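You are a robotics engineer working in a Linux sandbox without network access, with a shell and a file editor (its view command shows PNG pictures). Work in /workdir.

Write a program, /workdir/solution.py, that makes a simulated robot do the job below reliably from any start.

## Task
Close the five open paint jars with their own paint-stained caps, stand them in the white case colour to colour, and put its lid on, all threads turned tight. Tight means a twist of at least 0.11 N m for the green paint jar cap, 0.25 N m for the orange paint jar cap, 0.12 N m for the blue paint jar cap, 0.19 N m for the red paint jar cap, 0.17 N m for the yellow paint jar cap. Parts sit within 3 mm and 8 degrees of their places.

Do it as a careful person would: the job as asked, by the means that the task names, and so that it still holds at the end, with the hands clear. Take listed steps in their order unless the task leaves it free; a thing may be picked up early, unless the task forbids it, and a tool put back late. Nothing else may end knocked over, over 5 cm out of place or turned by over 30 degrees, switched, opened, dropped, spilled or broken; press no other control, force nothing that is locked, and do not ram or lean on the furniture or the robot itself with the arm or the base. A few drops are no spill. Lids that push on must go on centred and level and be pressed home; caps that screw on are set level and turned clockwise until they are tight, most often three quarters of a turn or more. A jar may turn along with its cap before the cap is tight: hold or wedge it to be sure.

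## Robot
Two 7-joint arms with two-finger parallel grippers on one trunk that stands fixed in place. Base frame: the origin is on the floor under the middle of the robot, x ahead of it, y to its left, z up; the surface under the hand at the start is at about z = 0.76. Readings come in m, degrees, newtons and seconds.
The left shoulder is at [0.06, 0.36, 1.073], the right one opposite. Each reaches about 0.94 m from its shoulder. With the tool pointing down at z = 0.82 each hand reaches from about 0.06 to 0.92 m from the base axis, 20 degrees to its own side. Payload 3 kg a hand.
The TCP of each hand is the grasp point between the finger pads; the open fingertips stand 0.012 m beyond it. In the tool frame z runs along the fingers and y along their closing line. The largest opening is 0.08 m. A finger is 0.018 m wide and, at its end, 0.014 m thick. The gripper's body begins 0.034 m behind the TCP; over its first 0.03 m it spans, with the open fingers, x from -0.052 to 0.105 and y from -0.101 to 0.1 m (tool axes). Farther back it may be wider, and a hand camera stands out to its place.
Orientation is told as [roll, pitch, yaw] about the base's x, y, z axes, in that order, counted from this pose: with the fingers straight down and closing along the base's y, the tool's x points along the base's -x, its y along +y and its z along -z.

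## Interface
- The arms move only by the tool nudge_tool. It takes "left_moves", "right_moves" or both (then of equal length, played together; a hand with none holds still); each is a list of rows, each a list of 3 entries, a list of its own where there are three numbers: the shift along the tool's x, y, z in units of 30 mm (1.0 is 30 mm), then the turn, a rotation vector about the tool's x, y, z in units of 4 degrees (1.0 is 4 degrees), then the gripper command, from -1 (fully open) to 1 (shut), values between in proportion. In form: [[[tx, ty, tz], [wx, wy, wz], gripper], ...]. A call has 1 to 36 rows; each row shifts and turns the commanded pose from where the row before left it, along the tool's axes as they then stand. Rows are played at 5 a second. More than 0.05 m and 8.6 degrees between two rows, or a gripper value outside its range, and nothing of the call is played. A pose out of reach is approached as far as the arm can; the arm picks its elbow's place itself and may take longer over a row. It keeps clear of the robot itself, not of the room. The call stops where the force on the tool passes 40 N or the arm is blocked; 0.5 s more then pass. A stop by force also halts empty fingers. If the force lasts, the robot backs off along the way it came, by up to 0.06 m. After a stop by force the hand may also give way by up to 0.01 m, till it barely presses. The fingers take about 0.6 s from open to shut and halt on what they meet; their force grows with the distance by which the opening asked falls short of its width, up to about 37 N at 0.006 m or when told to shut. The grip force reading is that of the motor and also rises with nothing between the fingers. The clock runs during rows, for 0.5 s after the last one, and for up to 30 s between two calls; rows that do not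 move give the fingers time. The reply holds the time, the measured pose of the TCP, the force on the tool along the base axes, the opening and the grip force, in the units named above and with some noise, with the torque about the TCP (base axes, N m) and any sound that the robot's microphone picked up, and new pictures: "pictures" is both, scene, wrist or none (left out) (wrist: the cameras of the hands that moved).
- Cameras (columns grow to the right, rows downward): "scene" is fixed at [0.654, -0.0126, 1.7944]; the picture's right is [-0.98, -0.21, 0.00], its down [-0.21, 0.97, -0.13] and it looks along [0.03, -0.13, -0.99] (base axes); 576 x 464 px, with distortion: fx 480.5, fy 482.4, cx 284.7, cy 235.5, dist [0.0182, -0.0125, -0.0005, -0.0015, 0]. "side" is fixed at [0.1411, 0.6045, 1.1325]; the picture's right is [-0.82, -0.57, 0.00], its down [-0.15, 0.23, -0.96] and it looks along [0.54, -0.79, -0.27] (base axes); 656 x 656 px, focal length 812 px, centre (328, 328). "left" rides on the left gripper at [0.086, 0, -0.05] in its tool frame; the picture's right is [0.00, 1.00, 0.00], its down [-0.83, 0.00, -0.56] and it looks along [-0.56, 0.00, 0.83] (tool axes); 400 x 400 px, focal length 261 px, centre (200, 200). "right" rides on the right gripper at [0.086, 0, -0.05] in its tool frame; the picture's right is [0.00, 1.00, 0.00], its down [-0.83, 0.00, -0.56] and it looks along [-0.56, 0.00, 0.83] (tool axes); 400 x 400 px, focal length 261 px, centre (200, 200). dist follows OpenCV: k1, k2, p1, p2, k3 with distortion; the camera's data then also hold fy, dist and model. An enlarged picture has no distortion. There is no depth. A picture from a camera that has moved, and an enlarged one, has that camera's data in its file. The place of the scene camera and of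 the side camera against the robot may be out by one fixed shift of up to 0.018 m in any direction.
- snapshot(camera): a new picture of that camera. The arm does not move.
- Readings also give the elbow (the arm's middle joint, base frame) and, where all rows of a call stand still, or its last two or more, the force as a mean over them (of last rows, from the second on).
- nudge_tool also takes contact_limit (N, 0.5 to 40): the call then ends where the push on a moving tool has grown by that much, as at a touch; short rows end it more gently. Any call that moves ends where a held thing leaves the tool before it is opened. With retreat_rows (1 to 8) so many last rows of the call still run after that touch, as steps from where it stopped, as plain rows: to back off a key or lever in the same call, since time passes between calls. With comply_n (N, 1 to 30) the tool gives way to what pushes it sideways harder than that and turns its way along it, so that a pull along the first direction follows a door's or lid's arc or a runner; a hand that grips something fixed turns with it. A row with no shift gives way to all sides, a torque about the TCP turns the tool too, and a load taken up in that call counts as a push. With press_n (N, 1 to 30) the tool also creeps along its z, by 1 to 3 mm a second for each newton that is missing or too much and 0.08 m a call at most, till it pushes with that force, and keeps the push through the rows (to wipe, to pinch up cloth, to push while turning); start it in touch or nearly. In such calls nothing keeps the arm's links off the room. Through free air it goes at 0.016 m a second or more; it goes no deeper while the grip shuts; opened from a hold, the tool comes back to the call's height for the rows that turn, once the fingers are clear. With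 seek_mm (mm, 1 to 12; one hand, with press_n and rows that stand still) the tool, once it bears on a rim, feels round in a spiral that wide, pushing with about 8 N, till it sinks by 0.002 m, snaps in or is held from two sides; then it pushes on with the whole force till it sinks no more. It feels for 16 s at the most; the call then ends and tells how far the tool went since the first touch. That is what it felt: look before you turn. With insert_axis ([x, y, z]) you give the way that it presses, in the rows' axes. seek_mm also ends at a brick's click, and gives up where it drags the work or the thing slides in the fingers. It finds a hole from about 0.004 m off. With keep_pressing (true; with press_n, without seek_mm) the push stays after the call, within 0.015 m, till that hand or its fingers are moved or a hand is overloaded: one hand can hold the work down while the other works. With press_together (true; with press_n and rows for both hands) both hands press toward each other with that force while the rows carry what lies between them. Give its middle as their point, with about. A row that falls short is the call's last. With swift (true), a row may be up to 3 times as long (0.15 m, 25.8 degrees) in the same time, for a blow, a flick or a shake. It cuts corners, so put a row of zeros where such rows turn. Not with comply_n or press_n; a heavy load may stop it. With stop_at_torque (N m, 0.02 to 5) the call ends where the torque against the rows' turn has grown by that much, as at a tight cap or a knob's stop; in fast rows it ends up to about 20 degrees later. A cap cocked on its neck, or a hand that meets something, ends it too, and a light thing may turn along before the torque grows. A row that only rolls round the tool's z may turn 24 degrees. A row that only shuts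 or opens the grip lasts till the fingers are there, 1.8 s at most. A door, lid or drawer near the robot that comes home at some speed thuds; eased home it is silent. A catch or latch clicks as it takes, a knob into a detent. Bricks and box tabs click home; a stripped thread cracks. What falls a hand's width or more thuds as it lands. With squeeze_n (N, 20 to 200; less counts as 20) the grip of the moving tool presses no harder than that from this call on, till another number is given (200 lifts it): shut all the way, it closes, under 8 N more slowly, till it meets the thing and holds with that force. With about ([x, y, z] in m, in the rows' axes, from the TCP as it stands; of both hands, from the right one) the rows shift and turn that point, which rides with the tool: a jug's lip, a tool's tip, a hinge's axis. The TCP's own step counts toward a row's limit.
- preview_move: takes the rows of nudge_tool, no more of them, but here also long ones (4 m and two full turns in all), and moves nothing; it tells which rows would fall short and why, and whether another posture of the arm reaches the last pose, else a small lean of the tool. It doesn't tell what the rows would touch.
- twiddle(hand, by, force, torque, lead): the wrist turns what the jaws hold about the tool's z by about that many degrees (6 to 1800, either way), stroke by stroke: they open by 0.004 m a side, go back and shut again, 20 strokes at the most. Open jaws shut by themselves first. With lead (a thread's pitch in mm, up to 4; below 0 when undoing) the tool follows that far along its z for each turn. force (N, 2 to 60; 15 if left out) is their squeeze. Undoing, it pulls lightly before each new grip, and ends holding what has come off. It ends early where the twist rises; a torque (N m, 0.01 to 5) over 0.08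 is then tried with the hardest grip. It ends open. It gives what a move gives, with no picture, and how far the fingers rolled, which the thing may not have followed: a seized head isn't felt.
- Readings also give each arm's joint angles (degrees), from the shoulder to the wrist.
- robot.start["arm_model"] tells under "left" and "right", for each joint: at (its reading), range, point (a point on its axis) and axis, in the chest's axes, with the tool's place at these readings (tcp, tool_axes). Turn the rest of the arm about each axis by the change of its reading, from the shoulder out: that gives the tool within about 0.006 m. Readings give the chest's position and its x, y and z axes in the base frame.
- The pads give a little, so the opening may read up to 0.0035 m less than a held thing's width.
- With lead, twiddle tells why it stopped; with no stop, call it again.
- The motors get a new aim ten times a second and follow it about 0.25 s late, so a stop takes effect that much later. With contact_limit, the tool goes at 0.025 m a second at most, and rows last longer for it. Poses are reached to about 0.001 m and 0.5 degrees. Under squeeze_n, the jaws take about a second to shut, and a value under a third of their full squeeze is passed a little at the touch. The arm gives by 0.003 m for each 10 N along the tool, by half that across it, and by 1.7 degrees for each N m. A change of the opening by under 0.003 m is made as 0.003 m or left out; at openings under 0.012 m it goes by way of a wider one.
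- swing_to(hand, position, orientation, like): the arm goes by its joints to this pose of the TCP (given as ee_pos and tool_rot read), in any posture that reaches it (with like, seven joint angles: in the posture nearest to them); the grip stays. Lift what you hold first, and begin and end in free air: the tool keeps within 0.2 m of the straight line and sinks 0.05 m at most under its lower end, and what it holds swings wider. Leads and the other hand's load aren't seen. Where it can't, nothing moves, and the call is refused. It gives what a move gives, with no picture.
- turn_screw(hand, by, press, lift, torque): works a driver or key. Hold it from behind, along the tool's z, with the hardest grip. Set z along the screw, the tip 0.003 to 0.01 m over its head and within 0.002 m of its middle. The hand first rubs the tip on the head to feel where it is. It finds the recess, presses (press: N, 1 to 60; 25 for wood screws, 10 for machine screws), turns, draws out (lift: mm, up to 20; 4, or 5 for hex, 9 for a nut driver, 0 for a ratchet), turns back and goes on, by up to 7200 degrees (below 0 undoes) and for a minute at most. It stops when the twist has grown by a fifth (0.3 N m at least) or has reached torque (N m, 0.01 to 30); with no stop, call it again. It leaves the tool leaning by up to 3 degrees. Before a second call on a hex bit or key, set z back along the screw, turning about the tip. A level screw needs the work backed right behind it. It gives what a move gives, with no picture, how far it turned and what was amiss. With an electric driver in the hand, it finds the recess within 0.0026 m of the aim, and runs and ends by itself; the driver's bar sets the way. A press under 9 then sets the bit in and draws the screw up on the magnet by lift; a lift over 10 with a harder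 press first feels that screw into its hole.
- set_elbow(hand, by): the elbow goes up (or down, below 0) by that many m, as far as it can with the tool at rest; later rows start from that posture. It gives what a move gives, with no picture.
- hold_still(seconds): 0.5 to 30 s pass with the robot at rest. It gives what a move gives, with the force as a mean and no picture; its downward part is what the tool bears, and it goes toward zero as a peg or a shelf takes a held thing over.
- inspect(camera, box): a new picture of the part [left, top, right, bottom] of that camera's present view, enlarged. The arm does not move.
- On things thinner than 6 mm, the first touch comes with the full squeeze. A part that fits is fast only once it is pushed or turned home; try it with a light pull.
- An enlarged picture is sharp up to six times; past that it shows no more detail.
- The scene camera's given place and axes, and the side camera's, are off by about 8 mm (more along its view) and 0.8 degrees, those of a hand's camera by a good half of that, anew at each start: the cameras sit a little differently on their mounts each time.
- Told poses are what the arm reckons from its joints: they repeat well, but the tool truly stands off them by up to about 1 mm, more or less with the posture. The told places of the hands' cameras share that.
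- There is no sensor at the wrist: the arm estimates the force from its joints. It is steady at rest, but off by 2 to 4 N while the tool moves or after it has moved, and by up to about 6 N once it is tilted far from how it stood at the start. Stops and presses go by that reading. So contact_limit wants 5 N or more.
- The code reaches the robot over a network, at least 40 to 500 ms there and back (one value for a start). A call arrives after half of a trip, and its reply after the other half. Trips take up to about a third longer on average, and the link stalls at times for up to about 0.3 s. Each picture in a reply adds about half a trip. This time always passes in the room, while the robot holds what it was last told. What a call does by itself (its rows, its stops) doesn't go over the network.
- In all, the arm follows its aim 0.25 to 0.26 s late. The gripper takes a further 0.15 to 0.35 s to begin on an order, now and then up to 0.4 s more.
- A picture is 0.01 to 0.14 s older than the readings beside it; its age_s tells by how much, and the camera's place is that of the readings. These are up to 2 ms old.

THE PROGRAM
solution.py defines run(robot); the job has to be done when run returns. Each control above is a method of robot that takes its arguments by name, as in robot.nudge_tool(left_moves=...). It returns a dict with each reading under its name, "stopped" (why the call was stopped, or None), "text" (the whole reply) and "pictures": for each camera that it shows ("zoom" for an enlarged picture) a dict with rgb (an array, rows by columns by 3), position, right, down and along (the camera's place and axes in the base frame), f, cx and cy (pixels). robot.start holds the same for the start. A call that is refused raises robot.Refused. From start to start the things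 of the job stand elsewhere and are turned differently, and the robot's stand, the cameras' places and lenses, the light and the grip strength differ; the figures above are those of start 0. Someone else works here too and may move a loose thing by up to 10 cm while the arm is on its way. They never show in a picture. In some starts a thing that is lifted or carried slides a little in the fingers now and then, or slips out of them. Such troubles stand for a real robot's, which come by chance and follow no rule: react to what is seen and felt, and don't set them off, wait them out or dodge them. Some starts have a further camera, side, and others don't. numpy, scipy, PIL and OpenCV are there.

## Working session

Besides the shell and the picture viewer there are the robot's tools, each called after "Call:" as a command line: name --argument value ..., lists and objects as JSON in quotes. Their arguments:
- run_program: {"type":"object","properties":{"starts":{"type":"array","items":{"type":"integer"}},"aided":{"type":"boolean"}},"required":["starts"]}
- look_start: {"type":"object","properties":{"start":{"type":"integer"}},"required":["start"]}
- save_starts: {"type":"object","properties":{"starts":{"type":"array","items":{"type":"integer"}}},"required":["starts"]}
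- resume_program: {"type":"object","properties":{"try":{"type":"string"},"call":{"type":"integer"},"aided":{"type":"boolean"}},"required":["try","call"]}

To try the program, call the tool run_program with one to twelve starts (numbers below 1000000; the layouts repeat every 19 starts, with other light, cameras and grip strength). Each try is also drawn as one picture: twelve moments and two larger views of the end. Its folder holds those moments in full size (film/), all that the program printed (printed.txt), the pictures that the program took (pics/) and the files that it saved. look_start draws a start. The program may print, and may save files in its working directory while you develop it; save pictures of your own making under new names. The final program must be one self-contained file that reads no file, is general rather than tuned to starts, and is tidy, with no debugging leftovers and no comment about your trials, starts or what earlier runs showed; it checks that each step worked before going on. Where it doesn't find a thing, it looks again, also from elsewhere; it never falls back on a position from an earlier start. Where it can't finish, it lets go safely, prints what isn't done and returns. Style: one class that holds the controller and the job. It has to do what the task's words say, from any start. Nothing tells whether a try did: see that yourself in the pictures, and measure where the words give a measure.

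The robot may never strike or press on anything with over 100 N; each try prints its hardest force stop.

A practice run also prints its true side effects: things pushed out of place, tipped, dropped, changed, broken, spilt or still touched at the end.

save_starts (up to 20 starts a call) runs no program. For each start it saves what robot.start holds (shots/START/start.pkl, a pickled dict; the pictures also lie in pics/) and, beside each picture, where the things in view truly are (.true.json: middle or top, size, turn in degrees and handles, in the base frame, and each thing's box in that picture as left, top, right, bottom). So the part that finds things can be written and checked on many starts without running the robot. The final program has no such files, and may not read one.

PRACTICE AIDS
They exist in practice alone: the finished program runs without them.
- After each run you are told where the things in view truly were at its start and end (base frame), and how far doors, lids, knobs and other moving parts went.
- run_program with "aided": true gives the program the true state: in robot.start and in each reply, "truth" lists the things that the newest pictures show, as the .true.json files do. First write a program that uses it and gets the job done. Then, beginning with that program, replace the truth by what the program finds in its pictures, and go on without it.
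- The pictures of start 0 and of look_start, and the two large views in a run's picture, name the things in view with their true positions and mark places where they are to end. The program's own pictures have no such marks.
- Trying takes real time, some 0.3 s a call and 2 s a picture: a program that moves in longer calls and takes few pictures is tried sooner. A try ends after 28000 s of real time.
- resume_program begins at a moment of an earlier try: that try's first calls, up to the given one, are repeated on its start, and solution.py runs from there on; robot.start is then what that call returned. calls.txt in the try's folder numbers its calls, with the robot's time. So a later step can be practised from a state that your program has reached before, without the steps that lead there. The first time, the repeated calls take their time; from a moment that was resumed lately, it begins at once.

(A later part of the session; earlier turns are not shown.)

```bash
cd /workdir; cat dev/top.py
```

```text
"""Close five paint jars with their own caps, stand them in their case and put its lid on.

Everything is found with the hand cameras, by laying outline models on the edges in their pictures.
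The right hand takes a cap, the left hand turns it over, and the right hand screws it on. The left
hand then holds the jar while the right one tightens the cap. Each step is checked by sight or touch;
after a mishap the hands put down what they hold, the parts are found anew, a jar that lies on its
side or a lid that lies mouth up is righted, and the step is repeated.
"""
import colorsys
import itertools
from types import SimpleNamespace

import cv2
import numpy as np
from scipy import fft, ndimage
from scipy.optimize import linear_sum_assignment
from scipy.spatial.transform import Rotation

TWIST = dict(red=0.19, orange=0.25, yellow=0.17, green=0.11, blue=0.12)  # N m that count as tight
HUE = dict(red=0, orange=9, yellow=38, green=106, blue=238)
CAP_RADIUS = dict(red=0.015, orange=0.015, yellow=0.015, green=0.015, blue=0.0165)
SIZES = ("red", "blue")  # one colour for each size of cap
CAP_HEIGHT = 0.012
CLOSED_HEIGHT = 0.0417
THREAD_PITCH = 0.0027
WELLS = 0.038 * np.arange(-2, 3)  # along the case
WELL_FLOOR = 0.004
CASE_HEIGHT = 0.018
LID_HEIGHT = 0.044
LID_GRIP = 0.037  # above its lower side
LID_SEAT = 0.006
TABLE = 0.76
SURE = 0.55  # share of the outline of the case or the lid that leaves no doubt

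SIDE = dict(left=1, right=-1)
OTHER = dict(left="right", right="left")
UP = np.array([0.0, 0.0, 1.0])
TOOL_DOWN = np.diag([-1.0, 1.0, -1.0])
LENS = np.array([0.086, 0.0, -0.05])
LENS_AXES = Rotation.from_euler("xyz", [-34.2, 0, 90], degrees=True).as_matrix()
WRIST_GIVE = 1.7  # degrees for each N m
GENTLE, HARD = 20, 200  # squeeze, N
CRUISE = TABLE + 0.15
LEVEL = {hand: np.array([[0.0, side, 0.0], [0.0, 0.0, -side], [-1.0, 0.0, 0.0]])
         for hand, side in SIDE.items()}  # pointing at the other hand, camera below
LEVEL_JOINTS = dict(left=[9, 24, 24, 150, 120, 78, -178], right=[20, 5, 10, 158, 112, 60, -160])


# ---------------------------------------------------------------- geometry

def turn(axes, degrees):
    return Rotation.from_euler(axes, degrees, degrees=True).as_matrix()


def down(yaw=0.0, tilt=0.0):
    """Orientation of a hand that points down; a positive tilt raises its camera."""
    return turn("yz", [tilt, yaw]) @ TOOL_DOWN


def wrap(angle, period=360):
    return (angle + period / 2) % period - period / 2


def at(place, z):
    return np.array([place[0], place[1], z])


def distance(a, b):
    return np.hypot(a[0] - b[0], a[1] - b[1])


def heading(R):
    return np.degrees(np.arctan2(R[1, 0], R[0, 0]))


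def same_way(R, like):
    """The axes of a box, or these turned by half a turn, whichever are nearer to the given ones."""
    return R if R[:, 0] @ like[:, 0] > 0 else R @ turn("z", 180)


def turn_between(A, B):
    return Rotation.from_matrix(A.T @ B).as_rotvec(degrees=True)


def told_angles(R):
    """Roll, pitch and yaw of a tool's axes, the way the robot counts them."""
    R = R @ TOOL_DOWN
    yaw = heading(R) if np.hypot(R[0, 0], R[1, 0]) > 1e-6 else 0.0
    R = turn("z", -yaw) @ R
    return np.r_[np.degrees([np.arctan2(-R[1, 2], R[1, 1]), np.arctan2(-R[2, 0], R[0, 0])]), yaw].tolist()


def box_points(x, y, z, step):
    axes = [np.linspace(low, high, max(2, int((high - low) / step) + 1)) for low, high in (x, y, z)]
    points = np.array(list(itertools.product(*axes)))
    return points[(np.isclose(points, points.min(0)) | np.isclose(points, points.max(0))).any(1)]


def body_points():
    """Surface points of the gripper's body, wrist and camera, in tool axes."""
    bar = box_points((-0.02, 0.02), (-0.102, 0.102), (-0.09, -0.034), 0.01)
    bar[:, 0] *= 1 + 6.4 * (-0.034 - bar[:, 2])
    return np.vstack([bar, box_points((-0.054, -0.03), (-0.02, 0.02), (-0.086, -0.048), 0.012),
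                      box_points((0.07, 0.104), (-0.015, 0.015), (-0.085, -0.05), 0.012)])


def finger_points(width):
    finger = box_points((-0.009, 0.009), (0, 0.014), (-0.034, 0.012), 0.0045)
    finger[:, 1] = width / 2 + finger[:, 1] * (1 + 33 * np.maximum(-0.008 - finger[:, 2], 0))
    return np.vstack([finger, finger * [1, -1, 1]])


def gap(points, thing):
    """How far each point is from a thing that stands on the table; below zero inside it."""
    if thing.kind == "case" and thing.filled:
        jars = [make_thing("closed jar", colour, thing.p + thing.R @ [x, 0, WELL_FLOOR])
                for x, colour in thing.filled.items()]
        return np.min([gap(points, part) for part in jars + [altered(thing, filled={})]], 0)
    shape = model(thing)
    local = (points - thing.p) @ thing.R
    beside = np.linalg.norm(np.maximum(np.abs(local[..., :2]) - shape.core, 0), axis=-1) - shape.radius
    return np.maximum(beside, local[..., 2] - shape.height)


def breadth(thing, yaw):
    """The width of a thing between the fingers of a hand with that yaw."""
    shape = model(thing)
    return 2 * (shape.radius + np.abs(down(yaw)[:, 1] @ thing.R[:, :2]) @ shape.core)


def along(box, near):
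    """The yaw nearest to the given one with which a hand closes across the case or the lid."""
    return near + wrap(heading(box.R) - near, 180)


def grips(thing, height):
    """Yaws of the hand and offsets of the tool with which a jar or cap can be taken from above.

    A jar on its side is taken across its body, or by the upper half of its ends."""
    if thing.kind != "lying jar":
        return [(yaw, height * UP) for yaw in range(-360, 361, 10)]
    return [(heading(thing.R) + yaw, thing.R @ ([0, 0, 0.032] if yaw % 180 else [-0.007, 0, height]))
            for yaw in range(-360, 361, 90)]


def in_line(eye, point, z):
    """Where the line of sight through a point passes the height z above the table."""
    return eye + (point - eye) * (TABLE + z - eye[2]) / (point[2] - eye[2])


def table_grid(middle, half, step):
    offsets = np.arange(-half, half, step)
    return np.stack(np.meshgrid(middle[0] + offsets, middle[1] + offsets, TABLE), -1)[:, :, 0]


# ---------------------------------------------------------------- outline models
# An outline is an array with one row of place and direction for each of its points.

def segment(a, b, count=20):
    a, b = np.array(a, float), np.array(b, float)
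    return np.c_[np.linspace(a, b, count), np.tile((b - a) / np.linalg.norm(b - a), (count, 1))]


def arc(radius, z, middle=0.0, half=np.pi, count=48, x=0.0):
    t = middle + np.linspace(-half, half, max(3, int(count * half / np.pi)), endpoint=half < np.pi)
    return np.c_[x + radius * np.cos(t), radius * np.sin(t), z + 0 * t, -np.sin(t), np.cos(t), 0 * t]


def oblong(a, b, z):
    return np.vstack([segment((-a, s * b, z), (a, s * b, z), 32) for s in (-1, 1)]
                     + [segment((s * a, -b, z), (s * a, b, z), 32) for s in (-1, 1)])


def facing(eye, radius):
    """Middle and half width (radians) of the side of an upright cylinder that faces the eye."""
    return np.arctan2(eye[1], eye[0]), np.arccos(min(1.0, radius / (np.hypot(*eye[:2]) + 1e-9)))


def wall(eye, radius, low, high):
    """The two side lines of an upright cylinder."""
    middle, half = facing(eye, radius)
    if half < 0.5:
        return np.zeros((0, 6))
    feet = [radius * np.array([np.cos(t), np.sin(t)]) for t in (middle - half, middle + half)]
    return np.vstack([segment(at(xy, low), at(xy, high), int((high - low) / 0.002)) for xy in feet])


def jar_body(eye):
    side = facing(eye, 0.015)
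    return [arc(0.0149, 0.002, *side), arc(0.0145, 0.0256, *side, count=24), wall(eye, 0.015, 0.003, 0.024)]


def cap_side(eye, radius, z):
    return [arc(radius - 0.0002, z, *facing(eye, radius)), wall(eye, radius - 0.0002, z + 0.001, z + 0.011)]


def laid(outline):
    """The outline of an upright jar, laid on its side with the cap along x."""
    return outline[:, [2, 1, 0, 5, 4, 3]] * [1, 1, -1, 1, 1, -1] + [-CLOSED_HEIGHT / 2, 0, 0.015, 0, 0, 0]


def lying_jar(eye, radius):
    """The outline of a closed jar on its side."""
    eye = np.array([0.015 - eye[2], eye[1], eye[0] + CLOSED_HEIGHT / 2])
    middle, half = facing(eye, 0.015)
    rims = [arc(0.0138, 0.0004, middle, half), arc(0.0128, 0.0266, middle, min(half, 1.1)),
            arc(radius - 0.0005, CLOSED_HEIGHT, middle, half)]
    return laid(np.vstack(rims + cap_side(eye, radius, CLOSED_HEIGHT - CAP_HEIGHT) + [wall(eye, 0.0148, 0.003, 0.026)]))


def lid_mouth(eye):
    mouth = oblong(0.1014, 0.0265, 0.0)
    outward = np.sign(mouth[:, :3]) * mouth[:, [4, 3, 5]]
    return [mouth[((eye - mouth[:, :3]) * outward).sum(1) > 0]]


def model(thing):
    """The shape of a thing, with the origin under its middle.

    `parts` are level pieces of its outline that show from all sides, `sides(eye)` gives the rest, and
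    `fine` are edges that show only close up; a thing without such parts has `rough` ones to be found by.
    `paint` are places where its colour shows, `plain` tells whether its top is of one even colour, and
    `least` is the share of its outline that has to show."""
    def quarters(z, *radii):
        return [np.vstack(pieces) for pieces in zip(*[np.split(arc(r, z), 4) for r in radii])]

    def ring(z, inner, outer):
        return [arc(r, z, count=24) for r in np.linspace(inner, outer, 4)]

    r = CAP_RADIUS.get(thing.colour, 0.015)
    shape = dict(radius=r, core=(0, 0), yaws=[0], paint=None, plain=None, least=0.53, sides=lambda eye: [], fine=[])
    if thing.kind == "cap, mouth up":
        shape.update(height=CAP_HEIGHT, parts=quarters(CAP_HEIGHT, r - 0.0004, r - 0.0016),
                     paint=ring(0.003, 0.001, 0.005), plain=False, sides=lambda eye: cap_side(eye, r - 0.0005, 0))
    elif thing.kind == "cap":
        shape.update(height=CAP_HEIGHT, parts=quarters(CAP_HEIGHT, r - 0.0011), plain=True,
                     sides=lambda eye: cap_side(eye, r, 0))
    elif thing.kind == "open jar":
        shape.update(height=0.038, radius=0.015, parts=quarters(0.038, 0.0095, 0.0114), paint=ring(0.038, 0.003, 0.011),
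                     sides=lambda eye: jar_body(eye) + [arc(0.0121, 0.034, *facing(eye, 0.012))],
                     plain=False, least=0.42)
    elif thing.kind == "closed jar":
        shape.update(height=CLOSED_HEIGHT, parts=quarters(CLOSED_HEIGHT, r - 0.0011), plain=True, least=0.45,
                     sides=lambda eye: jar_body(eye) + cap_side(eye, r, CLOSED_HEIGHT - CAP_HEIGHT))
    elif thing.kind == "lying jar":
        rough = [segment((-0.018, y, 0.015), (0.019, y, 0.015)) for y in (-0.015, 0.015)]
        rough += [np.vstack([segment((x, -0.009, 0.028), (x, 0.009, 0.028), 12) for x in xs])
                  for xs in ([-0.0205], [0.0055, 0.009], [0.0208])]
        shape.update(height=0.031, radius=0.015, core=(CLOSED_HEIGHT / 2 - 0.015, 0), yaws=np.arange(0, 360, 6),
                     parts=[], rough=rough, sides=lambda eye: [lying_jar(eye, r)], least=0.5,
                     paint=[laid(arc(0.0145, z, np.pi, 0.7)) for z in (0.002, 0.0245, 0.0255)])
    elif thing.kind == "well":
        shape.update(height=CASE_HEIGHT, parts=quarters(CASE_HEIGHT, 0.0159, 0.0182), least=0.45,
                     paint=ring(CASE_HEIGHT, 0.0166, 0.0175))
    else:
        shape.update(radius=0.005, core=(0.097, 0.0215), yaws=np.arange(0, 180, 3), least=0.35)
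        if thing.kind == "lid":
            shape.update(height=LID_HEIGHT, parts=np.split(oblong(0.1014, 0.0265, 0.0437), 4), sides=lid_mouth,
                         fine=np.split(oblong(0.0961, 0.02, 0.0437), 4)[2:])
        else:
            tops = {x: arc(CAP_RADIUS[colour] - 0.0008, WELL_FLOOR + CLOSED_HEIGHT, x=x)
                    for x, colour in thing.filled.items()}
            shape.update(height=0.046 if tops else CASE_HEIGHT,
                         parts=[tops.get(x, arc(0.018, CASE_HEIGHT, x=x)) for x in WELLS])
    shape = SimpleNamespace(**shape)
    shape.outline = lambda eye: np.vstack(shape.parts + shape.sides(eye))
    shape.close_up = lambda eye: np.vstack([shape.outline(eye)] + shape.fine)
    return shape


def make_thing(kind, colour=None, p=None, R=np.eye(3), **more):
    return SimpleNamespace(kind=kind, colour=colour, p=p, R=R, **more)


def name(thing):
    return f"the {thing.colour or 'paint'} {thing.kind}"


def altered(thing, **changes):
    return SimpleNamespace(**{**vars(thing), **changes})


# ---------------------------------------------------------------- pictures

def project(view, points):
    d = (points - view.origin) @ view.axes
    return view.centre + view.f * d[..., :2] / np.maximum(d[..., 2:], 1e-3)


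def pixel_size(view):
    return (view.origin[2] - TABLE) / view.f


def sample(image, uv):
    """Values of an image at pixel places of shape (rows, columns, 2); zero outside."""
    return cv2.remap(image, uv.astype(np.float32), None, cv2.INTER_LINEAR)


def finger_pieces(width):
    """Corners of the convex pieces of both fingers, in tool axes."""
    pieces = (((-0.001, 0.015, 0.0115), (-0.001, 0.015, -0.008)), ((0.003, 0.016, -0.006), (0.012, 0.028, -0.034)))
    return [np.array([[x, side * (width / 2 + y), z] for *ys, z in piece for y in ys for x in (-0.011, 0.0095)])
            for side in (-1, 1) for piece in pieces]


def make_view(shot, camera):
    """A hand camera's picture with its true pose, and a mask of what the fingers leave free."""
    picture, p, width = shot
    told = Rotation.from_matrix(np.c_[picture["right"], picture["down"], picture["along"]]).as_matrix()
    R = told @ LENS_AXES.T
    view = SimpleNamespace(rgb=picture["rgb"], f=picture["f"], centre=np.array([picture["cx"], picture["cy"]]) - 0.5,
                           origin=p + R @ camera.place, axes=R @ camera.axes, white=camera.white, cache={})
    valid = np.ones(view.rgb.shape[:2], np.uint8)
    for corners in finger_pieces(width):
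        cv2.fillConvexPoly(valid, cv2.convexHull(project(view, p + corners @ R.T).round().astype(np.int32)), 0)
    view.valid = cv2.erode(valid, np.ones((5, 5), np.uint8), borderValue=0).astype(np.float32)
    return view


def thin_edges(rgb, blur):
    """Colour edges one pixel wide, as vectors of twice their angle that are at most 1 long."""
    r, g, b = np.moveaxis(np.log(cv2.GaussianBlur(rgb.astype(np.float32), (0, 0), blur) + 25), -1, 0)
    image = np.dstack([(r + g + b) / 3, 1.3 * (r - g), 1.3 * (b - (r + g) / 2)])
    gx, gy = (cv2.Sobel(image, -1, i, 1 - i, scale=blur / 8) for i in (1, 0))
    field = np.dstack([(gx * gx - gy * gy).sum(2), 2 * (gx * gy).sum(2)])
    power = np.linalg.norm(field, axis=2) + 1e-12
    angle = np.arctan2(field[..., 1], field[..., 0]) / 2
    across = np.dstack([np.cos(angle), np.sin(angle)])
    grid = np.dstack(np.meshgrid(np.arange(rgb.shape[1]), np.arange(rgb.shape[0])))
    ridge = (power >= sample(power, grid + across)) & (power > sample(power, grid - across))
    noise = np.clip(25 * np.percentile(power, 25), 0.006 ** 2, 0.02 ** 2)
    return field * (ridge / (power + noise))[..., None].astype(np.float32)


def widen(field, sigma):
    field = cv2.GaussianBlur(field, (0, 0), sigma) * np.float32(2.5 * sigma)
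    return field / np.maximum(1, np.linalg.norm(field, axis=2, keepdims=True))


def edges(view, sigma):
    sigma = round(max(sigma, 0.9), 1)
    if "thin" not in view.cache:
        view.cache["thin"] = thin_edges(view.rgb, 1.4 if pixel_size(view) < 0.0003 else 0.9) * view.valid[..., None]
    if sigma not in view.cache:
        view.cache[sigma] = widen(view.cache["thin"], sigma)
    return view.cache[sigma]


def fit(views, outline, p, R, spread, grain=0.0004, frame=np.eye(3)):
    """Lay an outline on the pictures' edges, by a random search that narrows in stages.

    outline(eye) is the outline in the model's axes, as seen from that place in those axes. `spread`
    is how far the pose may be out: three shifts (m) and three turns (degrees) in `frame`.
    Returns the place, the axes and the share of the outline that lies on edges."""
    def scorer():
        terms, shown = [], 0
        for view in views:
            shape = outline((view.origin - p) @ R)
            arm = shape[:, :3] @ R.T
            uv = project(view, p + arm)
            tangent = project(view, p + arm + 1e-4 * shape[:, 3:] @ R.T) - uv
            angle = 2 * np.arctan2(tangent[:, 1], tangent[:, 0])
            steps = [axis + 0 * arm for axis in frame.T] + [np.cross(axis, arm) for axis in frame.T]
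            slope = np.array([project(view, p + arm + 1e-4 * step) - uv for step in steps]) / 1e-4
            field = edges(view, blur * view.f / np.linalg.norm(p - view.origin))
            terms.append((field, uv, slope.reshape(6, -1), -np.c_[np.cos(angle), np.sin(angle)]))
            shown += sample(view.valid, uv[None]).sum()
        count = max(shown, 0.6 * sum(len(term[1]) for term in terms))
        return lambda moves: sum(
            np.einsum("knc,nc->k", sample(field, uv + (moves @ slope).reshape(len(moves), -1, 2)), want)
            for field, uv, slope, want in terms) / count

    spread = np.r_[spread[:3], np.radians(spread[3:])]
    rng = np.random.default_rng(0)
    total, width, blur = np.zeros(6), spread.copy(), max(grain, spread[:3].max() / 6)
    for stage in range(8):
        support, best = scorer(), np.zeros(6)
        for _ in range(3):
            moves = best + np.r_[np.zeros((1, 6)), rng.normal(size=(500 if stage else 2500, 6))] * width
            value = support(moves) - 0.01 * (((total + moves) / (spread + 1e-9)) ** 2).sum(1)
            elite = moves[np.argsort(value)[-12:]]
            best = elite[-1]
            width = 0.5 * width + 0.5 * np.minimum(width, np.sqrt(((elite - best) ** 2).mean(0)))
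        total += best
        p, R = p + frame @ best[:3], Rotation.from_rotvec(frame @ best[3:]).as_matrix() @ R
        blur = max(grain, blur * 0.65)
        width = np.maximum(2 * width, spread * 0.3 * 0.6 ** stage)
    return p, R, float(scorer()(np.zeros((1, 6)))[0])


def calibrate(pictures):
    """A hand camera's true pose, from the dark pads of the open fingers, and its white, from the table."""
    rgb = np.max([cv2.GaussianBlur(picture["rgb"], (0, 0), 0.5) for picture in pictures], 0)
    view = SimpleNamespace(rgb=rgb, f=pictures[0]["f"], centre=np.array([pictures[0]["cx"], pictures[0]["cy"]]) - 0.5,
                           origin=LENS, axes=LENS_AXES, valid=np.ones(rgb.shape[:2], np.float32),
                           cache={"thin": thin_edges(rgb, 1.0)})
    grey = rgb.mean(2).astype(np.float32)
    dark = cv2.GaussianBlur(np.clip(0.6 - grey / np.median(grey), 0, 0.2), (0, 0), 12)
    pads = np.array([[0.0057, side * 0.0425, -0.0011] for side in (-1, 1)])
    shifts = np.array(list(itertools.product(*[np.arange(-0.018, 0.018, 0.00075)] * 3)))
    darkness = sample(dark, project(view, pads + shifts[:, None]).reshape(-1, 96, 2)).reshape(-1, 2).sum(1)
    tips = [segment((0.0084, side * 0.0405, 0.01), (0.0084, side * 0.0485, 0.01)) for side in (-1, 1)]
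    backs = [segment((0.0084, side * 0.0495, -0.003), (0.0084, side * 0.0495, 0.009)) for side in (-1, 1)]
    outline = np.vstack(tips + backs)
    p, R, support = fit([view], lambda eye: outline, shifts[darkness.argmax()], np.eye(3),
                        [0.0015, 0.0015, 0.0015, 0, 0, 0.5], 0.0003, LENS_AXES)
    pixels = np.concatenate([picture["rgb"].reshape(-1, 3) for picture in pictures]).astype(float)
    pixels = pixels[(pixels.max(1) < 250) & (pixels.min(1) > 70)]
    white = np.median(pixels / pixels.mean(1, keepdims=True), 0)
    return SimpleNamespace(place=(LENS - p) @ R, axes=R.T @ LENS_AXES, white=white, support=support)


def candidates(view, shape, count):
    """The likeliest places and turns of a shape on the table: all its level parts must lie on edges."""
    ray = view.axes @ np.r_[(np.array(view.rgb.shape[1::-1]) / 2 - view.centre) / view.f, 1]
    depth = (TABLE + shape.height - view.origin[2]) / ray[2]
    pixel = 1.15 * depth / view.f
    step = max(pixel, 0.0005)
    grid = table_grid(view.origin + depth * ray, min(190 * step, 280 * pixel), step)
    size = [fft.next_fast_len(len(grid) + int((shape.core[0] + 0.02) / step))] * 2
    parts, spectra = shape.parts or shape.rough, {}
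    for z in {part[0, 2] for part in parts}:
        uv = project(view, grid + z * UP)
        shown = cv2.erode(sample(view.valid, uv), np.ones((5, 5)))
        field = widen(thin_edges(sample(view.rgb, uv), 0.8) * shown[..., None], 1.0)
        spectra[z] = fft.fft2(field[..., 0] + 1j * field[..., 1], size)
    maps = []
    for yaw in shape.yaws:
        R, votes = turn("z", yaw)[:2, :2], []
        for part in parts:
            column, row = np.round(part[:, :2] @ R.T / step).astype(int).T
            kernel = np.zeros(size, np.complex64)
            np.add.at(kernel, (row, column), -(part[:, 3:5] @ R.T @ [1, 1j]) ** 2 / len(part))
            votes.append(fft.ifft2(spectra[part[0, 2]] * fft.fft2(kernel).conj()).real[:len(grid), :len(grid)])
        maps.append((np.mean(votes, 0) + np.min(votes, 0)) / 2)
    score = np.array(maps)
    highest = ndimage.maximum_filter(score, 15, mode=("wrap", "reflect", "reflect"))
    peaks = np.argwhere((score == highest) & (score > 0.18))
    peaks = sorted(map(tuple, peaks), key=lambda peak: -score[peak])[:count]
    return [(grid[row, column], turn("z", shape.yaws[index])) for index, row, column in peaks]


def paint_seen(view, thing):
    """Hue, saturation and brightness against the table of the paint that a thing shows."""
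    points = thing.p + np.vstack(model(thing).paint)[:, :3] @ thing.R.T
    rgb = np.median(sample(view.rgb, project(view, points)[None])[0], 0) / view.white
    hue, saturation, value = colorsys.rgb_to_hsv(*rgb + 1e-3)
    return 360 * hue, saturation, value / np.percentile(view.rgb, 75)


def mismatch(paint, colour):
    """Zero where the paint is of that colour, over 1 where it is clearly not."""
    hue, saturation, value = paint
    if colour == "blue":
        return (saturation * wrap(hue - HUE[colour]) / 25) ** 2 + (max(0, value - 0.45) / 0.3) ** 2
    return (wrap(hue - HUE[colour]) / 22) ** 2 + (max(0, 0.5 - saturation) / 0.25) ** 2


def could_be(seen, colour):
    """Whether a sighting has the paint of that colour or, where no paint shows, the size of its cap."""
    return mismatch(seen.paint, colour) < 1 if seen.paint else CAP_RADIUS[seen.colour] == CAP_RADIUS[colour]


def is_plain(view, thing):
    """Whether the top of a round thing is of one even colour, sheen aside, as a cap's is and a mouth is not."""
    shape = model(thing)
    points = np.vstack([arc(share * shape.radius, shape.height)[:, :3] for share in np.linspace(0.2, 0.8, 6)])
    shades = np.log(sample(view.rgb, project(view, thing.p + points)[None])[0] + 25.0)
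    sheen = points @ np.linalg.lstsq(points, shades, rcond=None)[0]
    return np.percentile(np.linalg.norm(shades - sheen, axis=1), 80) < 0.175


def match(view, guesses, least=None):
    """Those of the guessed things whose outline, top and paint show in a picture, the clearest first."""
    found = []
    for thing in guesses:
        shape = model(thing)
        spread = [0.002, 0.002, 0, 0, 0, np.ptp(shape.yaws[:2]) / 2]
        p, R, support = fit([view], shape.outline, thing.p, thing.R, spread, max(0.0004, 1.3 * pixel_size(view)))
        seen = altered(thing, p=p, R=R, support=support, eye=view.origin)
        seen.paint = shape.paint and paint_seen(view, seen)
        if (support >= (least or shape.least) and shape.plain in (None, is_plain(view, seen))
                and (not seen.paint or min(mismatch(seen.paint, colour) for colour in HUE) < 1)):
            found.append(seen)
    return sorted(found, key=lambda seen: model(seen).least - seen.support)


def sightings(view, thing, count, least=None):
    """The things in a picture that are shaped like this one."""
    return match(view, [altered(thing, p=p, R=R) for p, R in candidates(view, model(thing), count)], least)


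def identify(view, top):
    """The jar or cap, if any, whose top shows at this point."""
    things = [make_thing("open jar")]
    things += [make_thing(kind, size) for kind in ("cap, mouth up", "cap", "closed jar") for size in SIZES]
    guesses = [altered(thing, p=at(in_line(view.origin, top, model(thing).height), TABLE)) for thing in things]
    return match(view, guesses)[:1]


def perches(view, case, jar):
    """Feet and axes with which a closed jar may rest on the case: in an empty well, leaning out of one, or on top."""
    wells = [case.p + x * case.R[:, 0] for x in WELLS if x not in case.filled]
    poses = [(well + WELL_FLOOR * UP, np.eye(3)) for well in wells]
    poses += [(well + turn("z", yaw) @ [-0.007, 0, 0.014], turn("yz", [43, yaw]))
              for well in wells for yaw in range(0, 360, 30)]
    from_top = altered(view, origin=view.origin - CASE_HEIGHT * UP)
    poses += [(p + CASE_HEIGHT * UP, R) for p, R in candidates(from_top, model(altered(jar, kind="closed jar")), 10)]
    poses += [(p + R @ [-CLOSED_HEIGHT / 2, 0, CASE_HEIGHT + 0.015], R @ turn("y", 90))
              for p, R in candidates(from_top, model(altered(jar, kind="lying jar")), 6)]
    return [(foot, R) for foot, R in poses if gap(foot + 0.02 * R[:, 2], altered(case, filled={}, p=case.p + 0.05 * UP)) < 0.002]


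def sort_by_colour(found):
    """One thing for each colour, as far as there is one, out of sightings that may repeat each other."""
    distinct = []
    for seen in sorted(found, key=lambda seen: -seen.support):
        if all(distance(seen.p, other.p) > 0.022 for other in distinct):
            distinct.append(seen)
    if not distinct:
        return {}
    misfit = np.array([[mismatch(seen.paint, colour) for colour in HUE] for seen in distinct])
    cost = np.where(misfit < 1, misfit - 4 * np.array([[seen.support] for seen in distinct]), 10)
    return {list(HUE)[j]: altered(distinct[i], colour=list(HUE)[j])
            for i, j in zip(*linear_sum_assignment(cost)) if misfit[i, j] < 1}


def solid_mask(view):
    """Pixels that are much darker or more colourful than the table."""
    rgb = cv2.GaussianBlur(view.rgb, (0, 0), 0.7) / view.white
    low, high = rgb.min(2), rgb.max(2)
    mask = ((low < 0.42 * np.percentile(low, 70)) | (low + 5 < 0.6 * (high + 5))).astype(np.uint8)
    return cv2.morphologyEx(mask, cv2.MORPH_CLOSE, np.ones((7, 7), np.uint8)).astype(np.float32)


def obstacle_field(views, middle, known):
    """A function that tells how far points are from what looks solid in all views, known things aside."""
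    step = 0.003
    grid = table_grid(middle, 0.17, step)
    levels = np.arange(0.009, 0.13, step)
    solid, looks = True, 0
    for view in views:
        uv = project(view, np.concatenate([grid + z * UP for z in levels]))
        shown = sample(view.valid, uv) > 0.99
        solid, looks = solid & (~shown | (sample(solid_mask(view), uv) > 0.5)), looks + shown
    solid = (solid & (looks >= 2)).reshape(len(levels), *grid.shape[:2])
    columns = np.cumprod(ndimage.grey_closing(solid, (4, 1, 1)), 0).sum(0)
    heights = ndimage.grey_closing(np.r_[0, levels][columns], 5)
    for thing in known:
        heights[gap(grid, thing) < 0.007] = 0
    heights = ndimage.grey_opening(heights, 2)
    free = (step * np.arange(60) > heights[..., None] + 1e-4) | (heights[..., None] == 0)
    free[0, 0, 0] = False
    room = ndimage.distance_transform_edt(free) - ndimage.distance_transform_edt(~free)
    return lambda points: step * (ndimage.map_coordinates(
        room, ((points - grid[0, 0]) / step)[:, [1, 0, 2]].T, order=1, mode="nearest") - 1)


def bare_table(views, grid):
    """How far each place of a grid is from anything but bare table."""
    busy, shown = np.zeros(grid.shape[:2], bool), np.zeros(grid.shape[:2], bool)
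    for view in views:
        uv = project(view, grid)
        valid = cv2.erode(view.valid, np.ones((9, 9)))
        marks = np.linalg.norm(edges(view, 1.5), axis=2) > 0.85
        busy |= sample(marks * valid, uv) > 0.5
        shown |= sample(valid, uv) > 0.5
    return ndimage.distance_transform_edt(shown & ~busy) * distance(grid[0, 0], grid[0, 1])
```

```bash
cd /workdir; sed -n 1,480p dev/job.py
```

```text
# ---------------------------------------------------------------- the robot and its job

class PaintJob:
    """Drives both arms through the job. A step that goes wrong raises RuntimeError."""

    def __init__(self, robot):
        self.robot = robot
        self.now = robot.start
        self.grip = {hand: -1.0 for hand in SIDE}
        self.camera = {hand: SimpleNamespace(place=LENS, axes=LENS_AXES, white=np.ones(3), support=0) for hand in SIDE}
        self.put_back = {}  # for each hand, the pose in which its load may be set down
        self.hang = 0.0  # how far the foot of the last load is below the tool
        self.overviews = []
        self.taken = []  # places that looked free, but proved not to be
        self.jars, self.caps, self.wells = {}, {}, {}
        self.case = self.lid = None
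        self.handled = []  # the things that a mishap in the present step may have shifted
        self.grips_tried = []  # colour, yaw and tilt of the grips on caps so far
        self.grips_blocked = []  # thing and yaw of the grips that met something
        self.tries = {}  # for each colour, how many more mishaps its jar and cap are allowed
        self.tight = set()
        self.lid_on = False
        self.chest = np.array(robot.start["chest position"])
        self.arms = robot.start["arm_model"]

    # ------------------------------------------------------------ kinematics

    def forward(self, hand, joints):
        """The tool's place and axes, and each joint's point and axis, at these joint angles."""
        arm = self.arms[hand]
        axes = np.array(arm["axis"]) / np.linalg.norm(arm["axis"], axis=1, keepdims=True)
        turns = Rotation.from_rotvec(axes * np.radians(np.subtract(joints, arm["at"]))[:, None]).as_matrix()
        R, shift, points, directions = np.eye(3), self.chest, [], []
        for point, axis, joint_turn in zip(np.array(arm["point"]), axes, turns):
            points.append(R @ point + shift)
            directions.append(R @ axis)
            shift, R = shift + R @ (point - joint_turn @ point), R @ joint_turn
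        return R @ arm["tcp"] + shift, R @ np.transpose(arm["tool_axes"]), np.array(points), np.array(directions)

    def solve(self, hand, p, R, joints):
        """Joint angles near the given ones that reach the pose, or None."""
        low, high = np.transpose(self.arms[hand]["range"])
        for _ in range(60):
            place, axes, points, directions = self.forward(hand, joints)
            error = np.r_[p - place, 0.3 * Rotation.from_matrix(R @ axes.T).as_rotvec()]
            if np.linalg.norm(error) < 3e-4:
                return np.array(joints, float)
            jacobian = np.r_[np.cross(directions, place - points).T, 0.3 * directions.T]
            change = np.degrees(jacobian.T @ np.linalg.solve(jacobian @ jacobian.T + 1e-4 * np.eye(6), error))
            joints = np.clip(joints + change * min(1, 15 / np.abs(change).max()), low + 5, high - 5)
        return None

    def shoulder(self, hand):
        return self.chest + [0.06, 0.36 * SIDE[hand], 0]

    def bearing(self, hand, p):
        offset = p - self.shoulder(hand)
        return np.degrees(np.arctan2(offset[1], offset[0]))

    def posture(self, hand, p, yaw, tilt=0):
        """Joint angles, elbow up, for a hand that points down; None if it is out of reach."""
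        R = down(yaw, tilt)
        wrist = p - 0.207 * R[:, 2] - self.shoulder(hand)
        outward = wrist - R[:, 2] * (wrist @ R[:, 2])
        roll = SIDE[hand] * (yaw - self.bearing(hand, p))
        if np.linalg.norm(wrist - 0.088 * outward / np.linalg.norm(outward)) > 0.712 or not -200 < roll < 110:
            return None
        return self.solve(hand, p, R, np.array([-SIDE[hand] * self.bearing(hand, p), 25, 0, 115, 0, 40, roll]))

    def pose(self, hand):
        return np.array(self.now[hand + "_ee_pos"]), turn("xyz", self.now[hand + "_tool_rot"]) @ TOOL_DOWN

    def angles(self, hand):
        """Yaw, counted with the wrist's whole turns, and tilt of a hand that points down."""
        R = self.pose(hand)[1]
        *joints, roll = self.now[hand + "_joint angles"]
        unrolled = self.forward(hand, joints + [0])[1]
        rough = np.degrees(np.arctan2(-unrolled[0, 1], unrolled[1, 1])) + SIDE[hand] * roll
        yaw, tilt = np.degrees([np.arctan2(-R[0, 1], R[1, 1]), np.arctan2(R[2, 0], -R[2, 2])])
        return rough + wrap(yaw - rough), tilt

    # ------------------------------------------------------------ motion

    def nudge(self, hand, rows, **options):
        """Play rows of shift (m) and turn (degrees) in tool axes; tells why they were stopped."""
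        for first in range(0, len(rows), 36):
            moves = [[np.divide(shift, 0.03).tolist(), np.divide(rotation, 4).tolist(), self.grip[hand]]
                     for shift, rotation in rows[first:first + 36]]
            self.now = self.robot.nudge_tool(**{hand + "_moves": moves}, **options)
            if self.now["stopped"]:
                return self.now["stopped"]
        return None

    def follow(self, hand, poses, **options):
        poses = [self.pose(hand)] + poses
        rows = [((b - a) @ A, turn_between(A, B)) for (a, A), (b, B) in zip(poses, poses[1:])]
        return self.nudge(hand, rows, **options)

    def line(self, hand, p, R, step):
        start, axes = self.pose(hand)
        rotation = turn_between(axes, axes if R is None else R)
        count = int(max(np.linalg.norm(p - start) / step, np.linalg.norm(rotation) / 7)) + 1
        return [(start + (p - start) * t, axes @ Rotation.from_rotvec(rotation * t, degrees=True).as_matrix())
                for t in np.arange(1, count + 1) / count]

    def arrive(self, hand, poses):
        """Follow poses through free air, and make sure that the hand ends at the last one."""
        p, R = poses[-1]
        for tolerance in (0.0012, 0.005):
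            stopped = self.follow(hand, poses)
            if stopped:
                raise RuntimeError(f"the {hand} hand was stopped: {stopped}")
            place, axes = self.pose(hand)
            if max(np.linalg.norm(place - p), 0.0015 * np.linalg.norm(turn_between(axes, R))) < tolerance:
                return
            poses = self.line(hand, p, R, 0.03)
        raise RuntimeError(f"the {hand} hand did not reach its place")

    def move(self, hand, p, R=None):
        self.arrive(hand, self.line(hand, p, R, 0.03))

    def travel(self, hand, p, yaw, tilt=0, height=CRUISE):
        """Go up to the given height, across while turning, and down."""
        here, goal = np.r_[self.pose(hand)[0], self.angles(hand)], np.r_[p, yaw, tilt]
        if distance(here, goal) < 0.025 and np.abs(goal - here)[3:].max() < 5:
            height = 0
        poses = []
        for corner in [np.r_[end[:2], max(end[2], height), end[3:]] for end in (here, goal)] + [goal]:
            leg = corner - here
            count = int(np.ceil(max(np.linalg.norm(leg[:3]) / 0.035, np.linalg.norm(leg[3:]) / 7.3)))
            poses += [(state[:3], down(*state[3:])) for state in np.linspace(here, corner, count + 1)[1:]]
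            here = corner
        self.arrive(hand, poses or [(p, down(yaw, tilt))])

    def try_swing(self, hand, p, R, joints):
        """Go to a pose by the joints, in the posture nearest to these; tells whether the arm found a way."""
        try:
            self.now = self.robot.swing_to(hand=hand, position=p.tolist(), orientation=told_angles(R),
                                           like=joints.tolist())
        except self.robot.Refused:
            return False
        if self.now["stopped"]:
            raise RuntimeError(f"the {hand} hand was stopped: {self.now['stopped']}")
        return True

    def swing(self, hand, p, R, like):
        """Change to another posture; where the arm finds no way at once, in shorter legs."""
        goal = self.solve(hand, p, R, np.array(like, float))
        goal = np.array(like, float) if goal is None else goal
        for legs in (1, 2, 4):
            start, joints = self.pose(hand)[0], np.array(self.now[hand + "_joint angles"])
            for t in np.arange(1, legs) / legs:
                between = joints + t * (goal - joints)
                self.try_swing(hand, start + t * (p - start) + 0.03 * UP, self.forward(hand, between)[1], between)
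            if self.try_swing(hand, p, R, goal):
                return
        raise RuntimeError(f"the {hand} arm finds no way to its next posture")

    def swing_upright(self, hand, p, yaw):
        self.swing(hand, p, down(yaw), self.posture(hand, p, yaw))

    def is_level(self, hand):
        return self.pose(hand)[1][2, 2] > -0.6

    def is_wound_up(self, hand):
        """Whether the elbow has drifted far to one side, as it does over many moves."""
        return abs(self.now[hand + "_joint angles"][2]) > 50

    def park(self, hand):
        """Draw an arm back to its own side, with the hand pointing down and the elbow up."""
        p, yaw = np.array([0.42, 0.36 * SIDE[hand], TABLE + 0.22]), 0 if hand == "left" else 70
        here = self.pose(hand)[0]
        if self.is_level(hand):
            self.swing_upright(hand, p, yaw)
        elif self.is_wound_up(hand):
            self.follow(hand, self.line(hand, at(here, max(here[2], p[2])), None, 0.03))
            self.swing_upright(hand, p, yaw)
        elif np.linalg.norm(here - p) > 0.05:
            self.travel(hand, p, yaw, height=CRUISE + 0.02)

    def feel(self, hand, p, R=None):
        """Go slowly toward a place until the tool touches something; tells how far short it stopped."""
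        self.follow(hand, self.line(hand, p, R, 0.0028), contact_limit=6)
        return np.linalg.norm(self.pose(hand)[0] - p)

    def lower(self, hand, p, R, tolerance=0.003, stretch=1):
        """Lower a load that should come to rest with the tool at p; tells whether it did.

        If it bears on a rim, places round p are tried, `stretch` times as far along the tool's x as across."""
        rings = [(0.0011, angle) for angle in (0, 180, 120, 300, 60, 240)]
        rings += [(0.002, angle) for angle in range(30, 360, 60)]
        for aside, angle in [(0, 0)] + rings:
            place = p + aside * R @ (turn("z", angle)[:, 0] * [stretch, 1, 1])
            if aside:
                self.move(hand, at(place, self.pose(hand)[0][2] + 0.004), R)
            self.feel(hand, place - 0.007 * UP, R)
            height = self.pose(hand)[0][2] - p[2]
            if height < tolerance:
                return height > -0.005
        return False

    def width(self, hand):
        return self.now[hand + "_gripper_width"]

    def jaws(self, hand, width, **options):
        self.grip[hand] = float(np.clip(1 - width / 0.04, -1, 1))
        self.nudge(hand, [([0, 0, 0], [0, 0, 0])], **options)

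    def clasp(self, hand, size, squeeze):
        """Shut the jaws on a thing of that size."""
        self.jaws(hand, 0, squeeze_n=squeeze)
        if not -0.005 < self.width(hand) - size < 0.001:
            self.jaws(hand, size + 0.012)
            raise RuntimeError(f"the {hand} hand did not get hold of its part")

    def holds(self, hand):
        return self.grip[hand] > 0.9 and self.width(hand) > 0.008

    def release(self, hand, rise=0.06):
        """Open a little and draw straight up."""
        self.jaws(hand, self.width(hand) + 0.014)
        self.move(hand, self.pose(hand)[0] + rise * UP)

    # ------------------------------------------------------------ looking

    def shoot(self, hand, point=None, half=None):
        """A picture of a hand's camera: the whole view, or enlarged to `half` m round a point."""
        p, R = self.pose(hand)
        if point is None:
            return self.robot.snapshot(camera=hand)["pictures"][hand], p, self.width(hand)
        whole = self.robot.start["pictures"][hand]
        d = ((point - p) @ R - self.camera[hand].place) @ self.camera[hand].axes
        size = np.array(whole["rgb"].shape[1::-1])
        reach = np.clip(whole["f"] * half / d[2], size.min() / 12, size.min() / 2 - 1)
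        middle = np.clip([whole["cx"], whole["cy"]] + whole["f"] * d[:2] / d[2], reach, size - reach)
        box = np.r_[middle - reach, middle + reach].tolist()
        return self.robot.inspect(camera=hand, box=box)["pictures"]["zoom"], p, self.width(hand)

    def look(self, hand, point=None, half=None):
        return make_view(self.shoot(hand, point, half), self.camera[hand])

    def aim(self, hand, point, span, attitudes, slack=0.0):
        """Point the camera at a place from `span` m away, with the first yaw and tilt that can be reached.

        To reach it, the hand may stay up to `slack` m nearer to its shoulder."""
        inward = -turn("z", self.bearing(hand, point))[:, 0]
        for (yaw, tilt), short in itertools.product(attitudes, np.arange(0, slack + 0.01, 0.02)):
            p = point + short * inward - down(yaw, tilt) @ (span * LENS_AXES[:, 2] + LENS)
            if self.posture(hand, p, yaw, tilt) is not None:
                self.travel(hand, p, yaw, tilt, CRUISE + 0.02)
                return True
        return False

    def overlook(self, hand, spot, yaw):
        """Bring a hand's camera high above a spot, with the other arm out of the way."""
        self.park(OTHER[hand])
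        if self.is_wound_up(hand):
            self.park(hand)
        if self.grip[hand] > -1:
            self.jaws(hand, 0.08)
        return self.aim(hand, spot, 0.37, [(yaw, 25), (yaw, 12), (yaw, 0), (0, 0)])

    @staticmethod
    def spots(hand, shift):
        """Middles of the squares that cover a hand's share of the table."""
        squares = dict(left=[(0.8, 0.22), (0.52, 0.22)],
                       right=[(0.52, -0.34), (0.8, -0.34), (0.8, -0.06), (0.52, -0.06)])
        return [np.array([x + shift, y + shift, TABLE]) for x, y in squares[hand]]

    def known(self, *but):
        things = [*self.jars.values(), *self.caps.values(), self.case, self.lid]
        return [thing for thing in things if thing is not None and not any(thing is other for other in but)]

    def is_new(self, seen, sought=None):
        """Whether a sighting is none of the other things that are known, nor hidden by one."""
        height = model(seen).height
        sight = [in_line(seen.eye, seen.p + height * UP, z) for z in np.linspace(height, 0.046, 6)]
        own_cap = self.caps.get(sought.colour) if sought and seen.kind == "closed jar" else None
        return all(gap(np.array([seen.p] + sight), other).min() > 0.003 for other in self.known(sought, own_cap))

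    def scan(self, hand, spot, things, sought=None):
        """New jars and caps round a spot: whatever looks like one of these things is enlarged and told apart."""
        tiles = [self.look(hand, spot + [x, y, 0.015], 0.1) for x in (-0.07, 0.07) for y in (-0.07, 0.07)]
        hints = [seen for tile in tiles for thing in things
                 for seen in sightings(tile, thing, 8, 0.4) if self.is_new(seen, sought)]
        tops, found = [], []
        for hint in sorted(hints, key=lambda hint: -hint.support):
            top = in_line(hint.eye, hint.p + model(hint).height * UP, 0.025)
            if all(distance(top, other) > 0.012 for other in tops):
                tops.append(top)
                view = self.look(hand, top, 0.04)
                found += sightings(view, hint, 4, 0.4)[:1] if hint.kind == "lying jar" else identify(view, top)
        return [seen for seen in found if self.is_new(seen, sought)]

    def take_stock(self, found):
        """Settle which of the sightings are the parts of the job; tells whether all are among them."""
        def new(kind):
            return [seen for seen in found if seen.kind == kind and self.is_new(seen)]

        self.jars, self.caps, self.case, self.lid = {}, {}, None, None
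        self.case = max(new("case"), key=lambda seen: seen.support, default=None)
        self.jars = sort_by_colour(new("open jar"))
        self.caps = sort_by_colour(new("cap, mouth up"))
        self.lid = max(new("lid"), key=lambda seen: seen.support, default=None)
        return len(self.known()) == 2 * len(HUE) + 2 and min(self.case.support, self.lid.support) > SURE

    def survey(self):
        """Gauge the cameras and find all parts; while some are missing, look again from other places."""
        pictures = {hand: [self.robot.start["pictures"][hand]] for hand in SIDE}
        things = [make_thing("open jar")] + [make_thing("cap, mouth up", size) for size in SIZES]
        found = []
        for shift, yaw in ((0, 0), (0.06, 30), (-0.07, -30)):
            for hand in ("left", "right"):
                shots = [self.shoot(hand) for spot in self.spots(hand, shift) if self.overlook(hand, spot, yaw)]
                pictures[hand] += [shot[0] for shot in shots]
                self.camera[hand] = max(self.camera[hand], calibrate(pictures[hand]), key=lambda camera: camera.support)
                for view in (make_view(shot, self.camera[hand]) for shot in shots):
                    self.overviews.append(view)
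                    found += sightings(view, make_thing("case", filled={}), 1) + sightings(view, make_thing("lid"), 3)
            for hand in ("right", "left"):
                for spot in self.spots(hand, shift)[::-1]:
                    self.take_stock(found)
                    if self.overlook(hand, spot, yaw):
                        found += self.scan(hand, spot, things)
                if self.take_stock(found) and min(camera.support for camera in self.camera.values()) > 0.6:
                    return

    def pick_out(self, hand, spot, yaw, thing, kinds):
        """Sightings of a thing from above a spot; a jar or cap counts only if it holds up from close by."""
        if thing.colour is None:
            return [seen for seen in sightings(self.look(hand), thing, 3, 0.45) if self.is_new(seen, thing)]
        found = self.scan(hand, spot, [altered(thing, kind=kind) for kind in kinds], thing)
        for seen in sorted(found, key=lambda seen: -seen.support):
            if seen.kind in kinds and could_be(seen, thing.colour):
                seen.colour = thing.colour
                yaws = heading(seen.R) + np.array([0, 180, -180]) if seen.kind == "lying jar" else [yaw, 0]
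                if self.aim(hand, seen.p, 0.2, [(way, 5) for way in yaws], 0.04) and self.measure(hand, seen):
                    return [seen]
        return []

    def search(self, thing, kinds):
        """Find a thing anew, as one of these kinds: round its last place first, then twice all over the table."""
        nearest = "left" if thing.p[1] > 0.12 else "right"
        places = [(nearest, at(thing.p, TABLE), yaw) for yaw in (0, -60 * SIDE[nearest])]
        for shift, yaw in ((-0.05, 0), (0.05, 40)):
            places += sorted(((hand, spot, -yaw * SIDE[hand]) for hand in SIDE for spot in self.spots(hand, shift)),
                             key=lambda place: distance(place[1], thing.p))
        found = []
        for hand, spot, yaw in places:
            if self.overlook(hand, spot, yaw):
                found += self.pick_out(hand, spot, yaw, thing, kinds)
            if any(seen.colour or seen.support > SURE for seen in found):
                break
        if not found:
            self.tries[thing.colour] = 0
            self.caps.pop(thing.colour, None)
            raise RuntimeError(f"{name(thing)} is not to be seen")
        seen = max(found, key=lambda seen: seen.support)
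        thing.kind, thing.p, thing.R = seen.kind, seen.p, seen.R if thing.colour else same_way(seen.R, thing.R)
        for hand in SIDE:
            self.park(hand)

    def measure(self, hand, thing):
        """Measure a jar, cap or well from close by; tells whether it shows as it is known, near its place."""
        view = self.look(hand, thing.p + model(thing).height / 2 * UP, 0.042)
        guesses = [thing] + [altered(thing, p=p, R=R) for p, R in candidates(view, model(thing), 4)]
        found = [seen for seen in match(view, guesses)
                 if could_be(seen, thing.colour) and distance(seen.p, thing.p) < 0.018]
        if not found or abs(heading(thing.R.T @ found[0].R)) > 12:
            return False
        thing.p = found[0].p
        return True

    def hover(self, hand, thing, offset, yaw, tilt=0, height=CRUISE):
        """Bring the tool to an offset from a thing and measure the thing: from there, or else from straight above."""
        for _ in range(3):
            aimed = thing.p
            self.travel(hand, aimed + offset, yaw, tilt, height)
            if not self.measure(hand, thing):
                if not (self.aim(hand, thing.p, 0.21, [(yaw, 34), (yaw, 20)]) and self.measure(hand, thing)):
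                    raise RuntimeError(f"{name(thing)} is not where it was")
                self.travel(hand, thing.p + offset, yaw, tilt, height)
            if distance(aimed, thing.p) < 0.006:
                return
        raise RuntimeError(f"{name(thing)} does not stay in its place")

    def measure_aloft(self, hand, thing, top, R, spread, frame):
        """Place of the top and axes of a cap or closed jar in the air, starting from a guess."""
        shape = model(thing)
        view = self.look(hand, top - R[:, 2] * shape.height / 2, 0.03 + shape.height / 3)
        lift = np.r_[0, 0, shape.height - CAP_HEIGHT / 2, 0, 0, 0]
        p, R, support = fit([view], lambda eye: shape.outline(eye + lift[:3]) - lift,
                            top - R[:, 2] * CAP_HEIGHT / 2, R, spread, frame=frame)
        if support < 0.5:
            raise RuntimeError(f"{name(thing)} is not in the fingers as it should be")
        return p + R[:, 2] * CAP_HEIGHT / 2, R

    def check_load(self, hand, thing):
        """The foot of the held cap or closed jar, as an offset from the tool; it has to hang straight."""
        p, R = self.pose(hand)
        if not self.holds(hand):
            raise RuntimeError(f"{name(thing)} has left the fingers")
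        height = model(thing).height
        expected = p + (height - self.hang) * UP
        top, axes = self.measure_aloft(hand, thing, expected, np.eye(3), [0.003, 0.001, 0.003, 1.5, 7, 0], R)
        if axes[2, 2] < np.cos(np.radians(4.5)) or np.linalg.norm(top - expected) > 0.005:
            raise RuntimeError(f"{name(thing)} has slid in the fingers")
        if abs(top[2] - expected[2]) < 0.002:  # the height of the grip is known better than the distance is seen
            top = in_line(p + R @ self.camera[hand].place, top, (top[2] + 2 * expected[2]) / 3 - TABLE)
        return top - height * UP - p

    def measure_box(self, hand, thing, yaw):
        """Measure the case or its lid across and along its length; the hand ends above it with that yaw."""
        self.aim(hand, thing.p + 0.02 * UP, 0.22, [(yaw + 90, 15), (yaw - 90, 15), (yaw + 90, 0), (yaw - 90, 0)])
        across = self.look(hand)
        found = [seen for seen in sightings(across, thing, 3) if distance(seen.p, thing.p) < 0.02]
        if not found:
            raise RuntimeError(f"{name(thing)} is not where it was")
        yaw = along(found[0], yaw)
        R = same_way(found[0].R, thing.R)
        halves = [self.look(hand, found[0].p + side * 0.06 * R[:, 0] + 0.03 * UP, 0.065) for side in (-1, 1)]
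        p, R, _ = fit(halves, model(thing).close_up, found[0].p, R, [0.006, 0.002, 0, 0, 0, 1], 0.0005, R)
        self.travel(hand, at(p, TABLE + 0.14), yaw)
        lengthwise = self.look(hand)
        seen, thing.R, support = fit([lengthwise], model(thing).outline, p, R, [0.002, 0.002, 0, 0, 0, 0.7], 0.0007, R)
        if support < 0.3:
            raise RuntimeError(f"{name(thing)} is not where it was")
        thing.p = p + R[:, 1] * (R[:, 1] @ (seen - p))
        return along(thing, yaw)

    # ------------------------------------------------------------ planning

    def free_spot(self, wish, points, *but):
        """The place near the wished one where these points round it have the most room on the table."""
        grid = table_grid([0.45, -0.05], 0.4, 0.005)
        room = bare_table(self.overviews, grid)
        for thing in self.known(*but):
            room = np.minimum(room, gap(grid, thing))
        for place in self.taken:
            room = np.minimum(room, np.linalg.norm((grid - place)[..., :2], axis=2) - 0.05)
        room = np.min([np.roll(room, (-round(y / 0.005), -round(x / 0.005)), (0, 1)) for x, y in points], 0)
        offset = np.abs(grid[..., :2] - wish)
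        score = np.minimum(room, 0.06) - 0.1 * np.linalg.norm(offset, axis=2) - (offset > [0.07, 0.1]).any(2)
        return grid[np.unravel_index(score.argmax(), score.shape)]

    def station(self, *but):
        """A free place between the shoulders, and where the hands meet: so high that level ones clear all parts."""
        spot = self.free_spot([0.4, -0.03], [(0, 0), (0, 0.06), (0, 0.11)], *but)
        return spot, np.array([max(spot[0], 0.39), spot[1], TABLE + 0.155])

    def spare_spot(self, hand):
        """A free place on a hand's own side that the right hand reaches too."""
        return self.free_spot([0.4, -0.03 + 0.13 * SIDE[hand]], [(0, 0)])

    def study(self, caps):
        """Measure some caps that lie together from several sides; returns a field of what stands round them."""
        middle, views, zooms = np.mean([cap.p for cap in caps], 0), [], []
        self.park("left")
        self.jaws("right", 0.08)
        for attitudes in ([(-60, 5), (-35, 0)], [(10, 10), (0, 0)],
                          [(90, 0), (110, 15), (130, 20)], [(170, 10), (170, 30)]):
            if self.aim("right", middle, 0.26, attitudes, 0.08):
                views.append(self.look("right"))
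                zooms.append(self.look("right", middle, 0.075))
        if not views:
            raise RuntimeError("the caps that are left are out of reach")
        for cap in caps:
            p, _, support = fit(zooms, model(cap).outline, cap.p, np.eye(3), [0.003, 0.003, 0, 0, 0, 0], 0.0007)
            if support < 0.4:
                self.handled = [cap]
                raise RuntimeError(f"the {cap.colour} cap is not where it was")
            cap.p = p
        return obstacle_field(self.overviews + views, middle, self.known())

    @staticmethod
    def cap_grip(tilt, yaw):
        """Where the tool stands from the foot of a cap to take it with the fingertips just off the table."""
        angle = np.radians(tilt)
```

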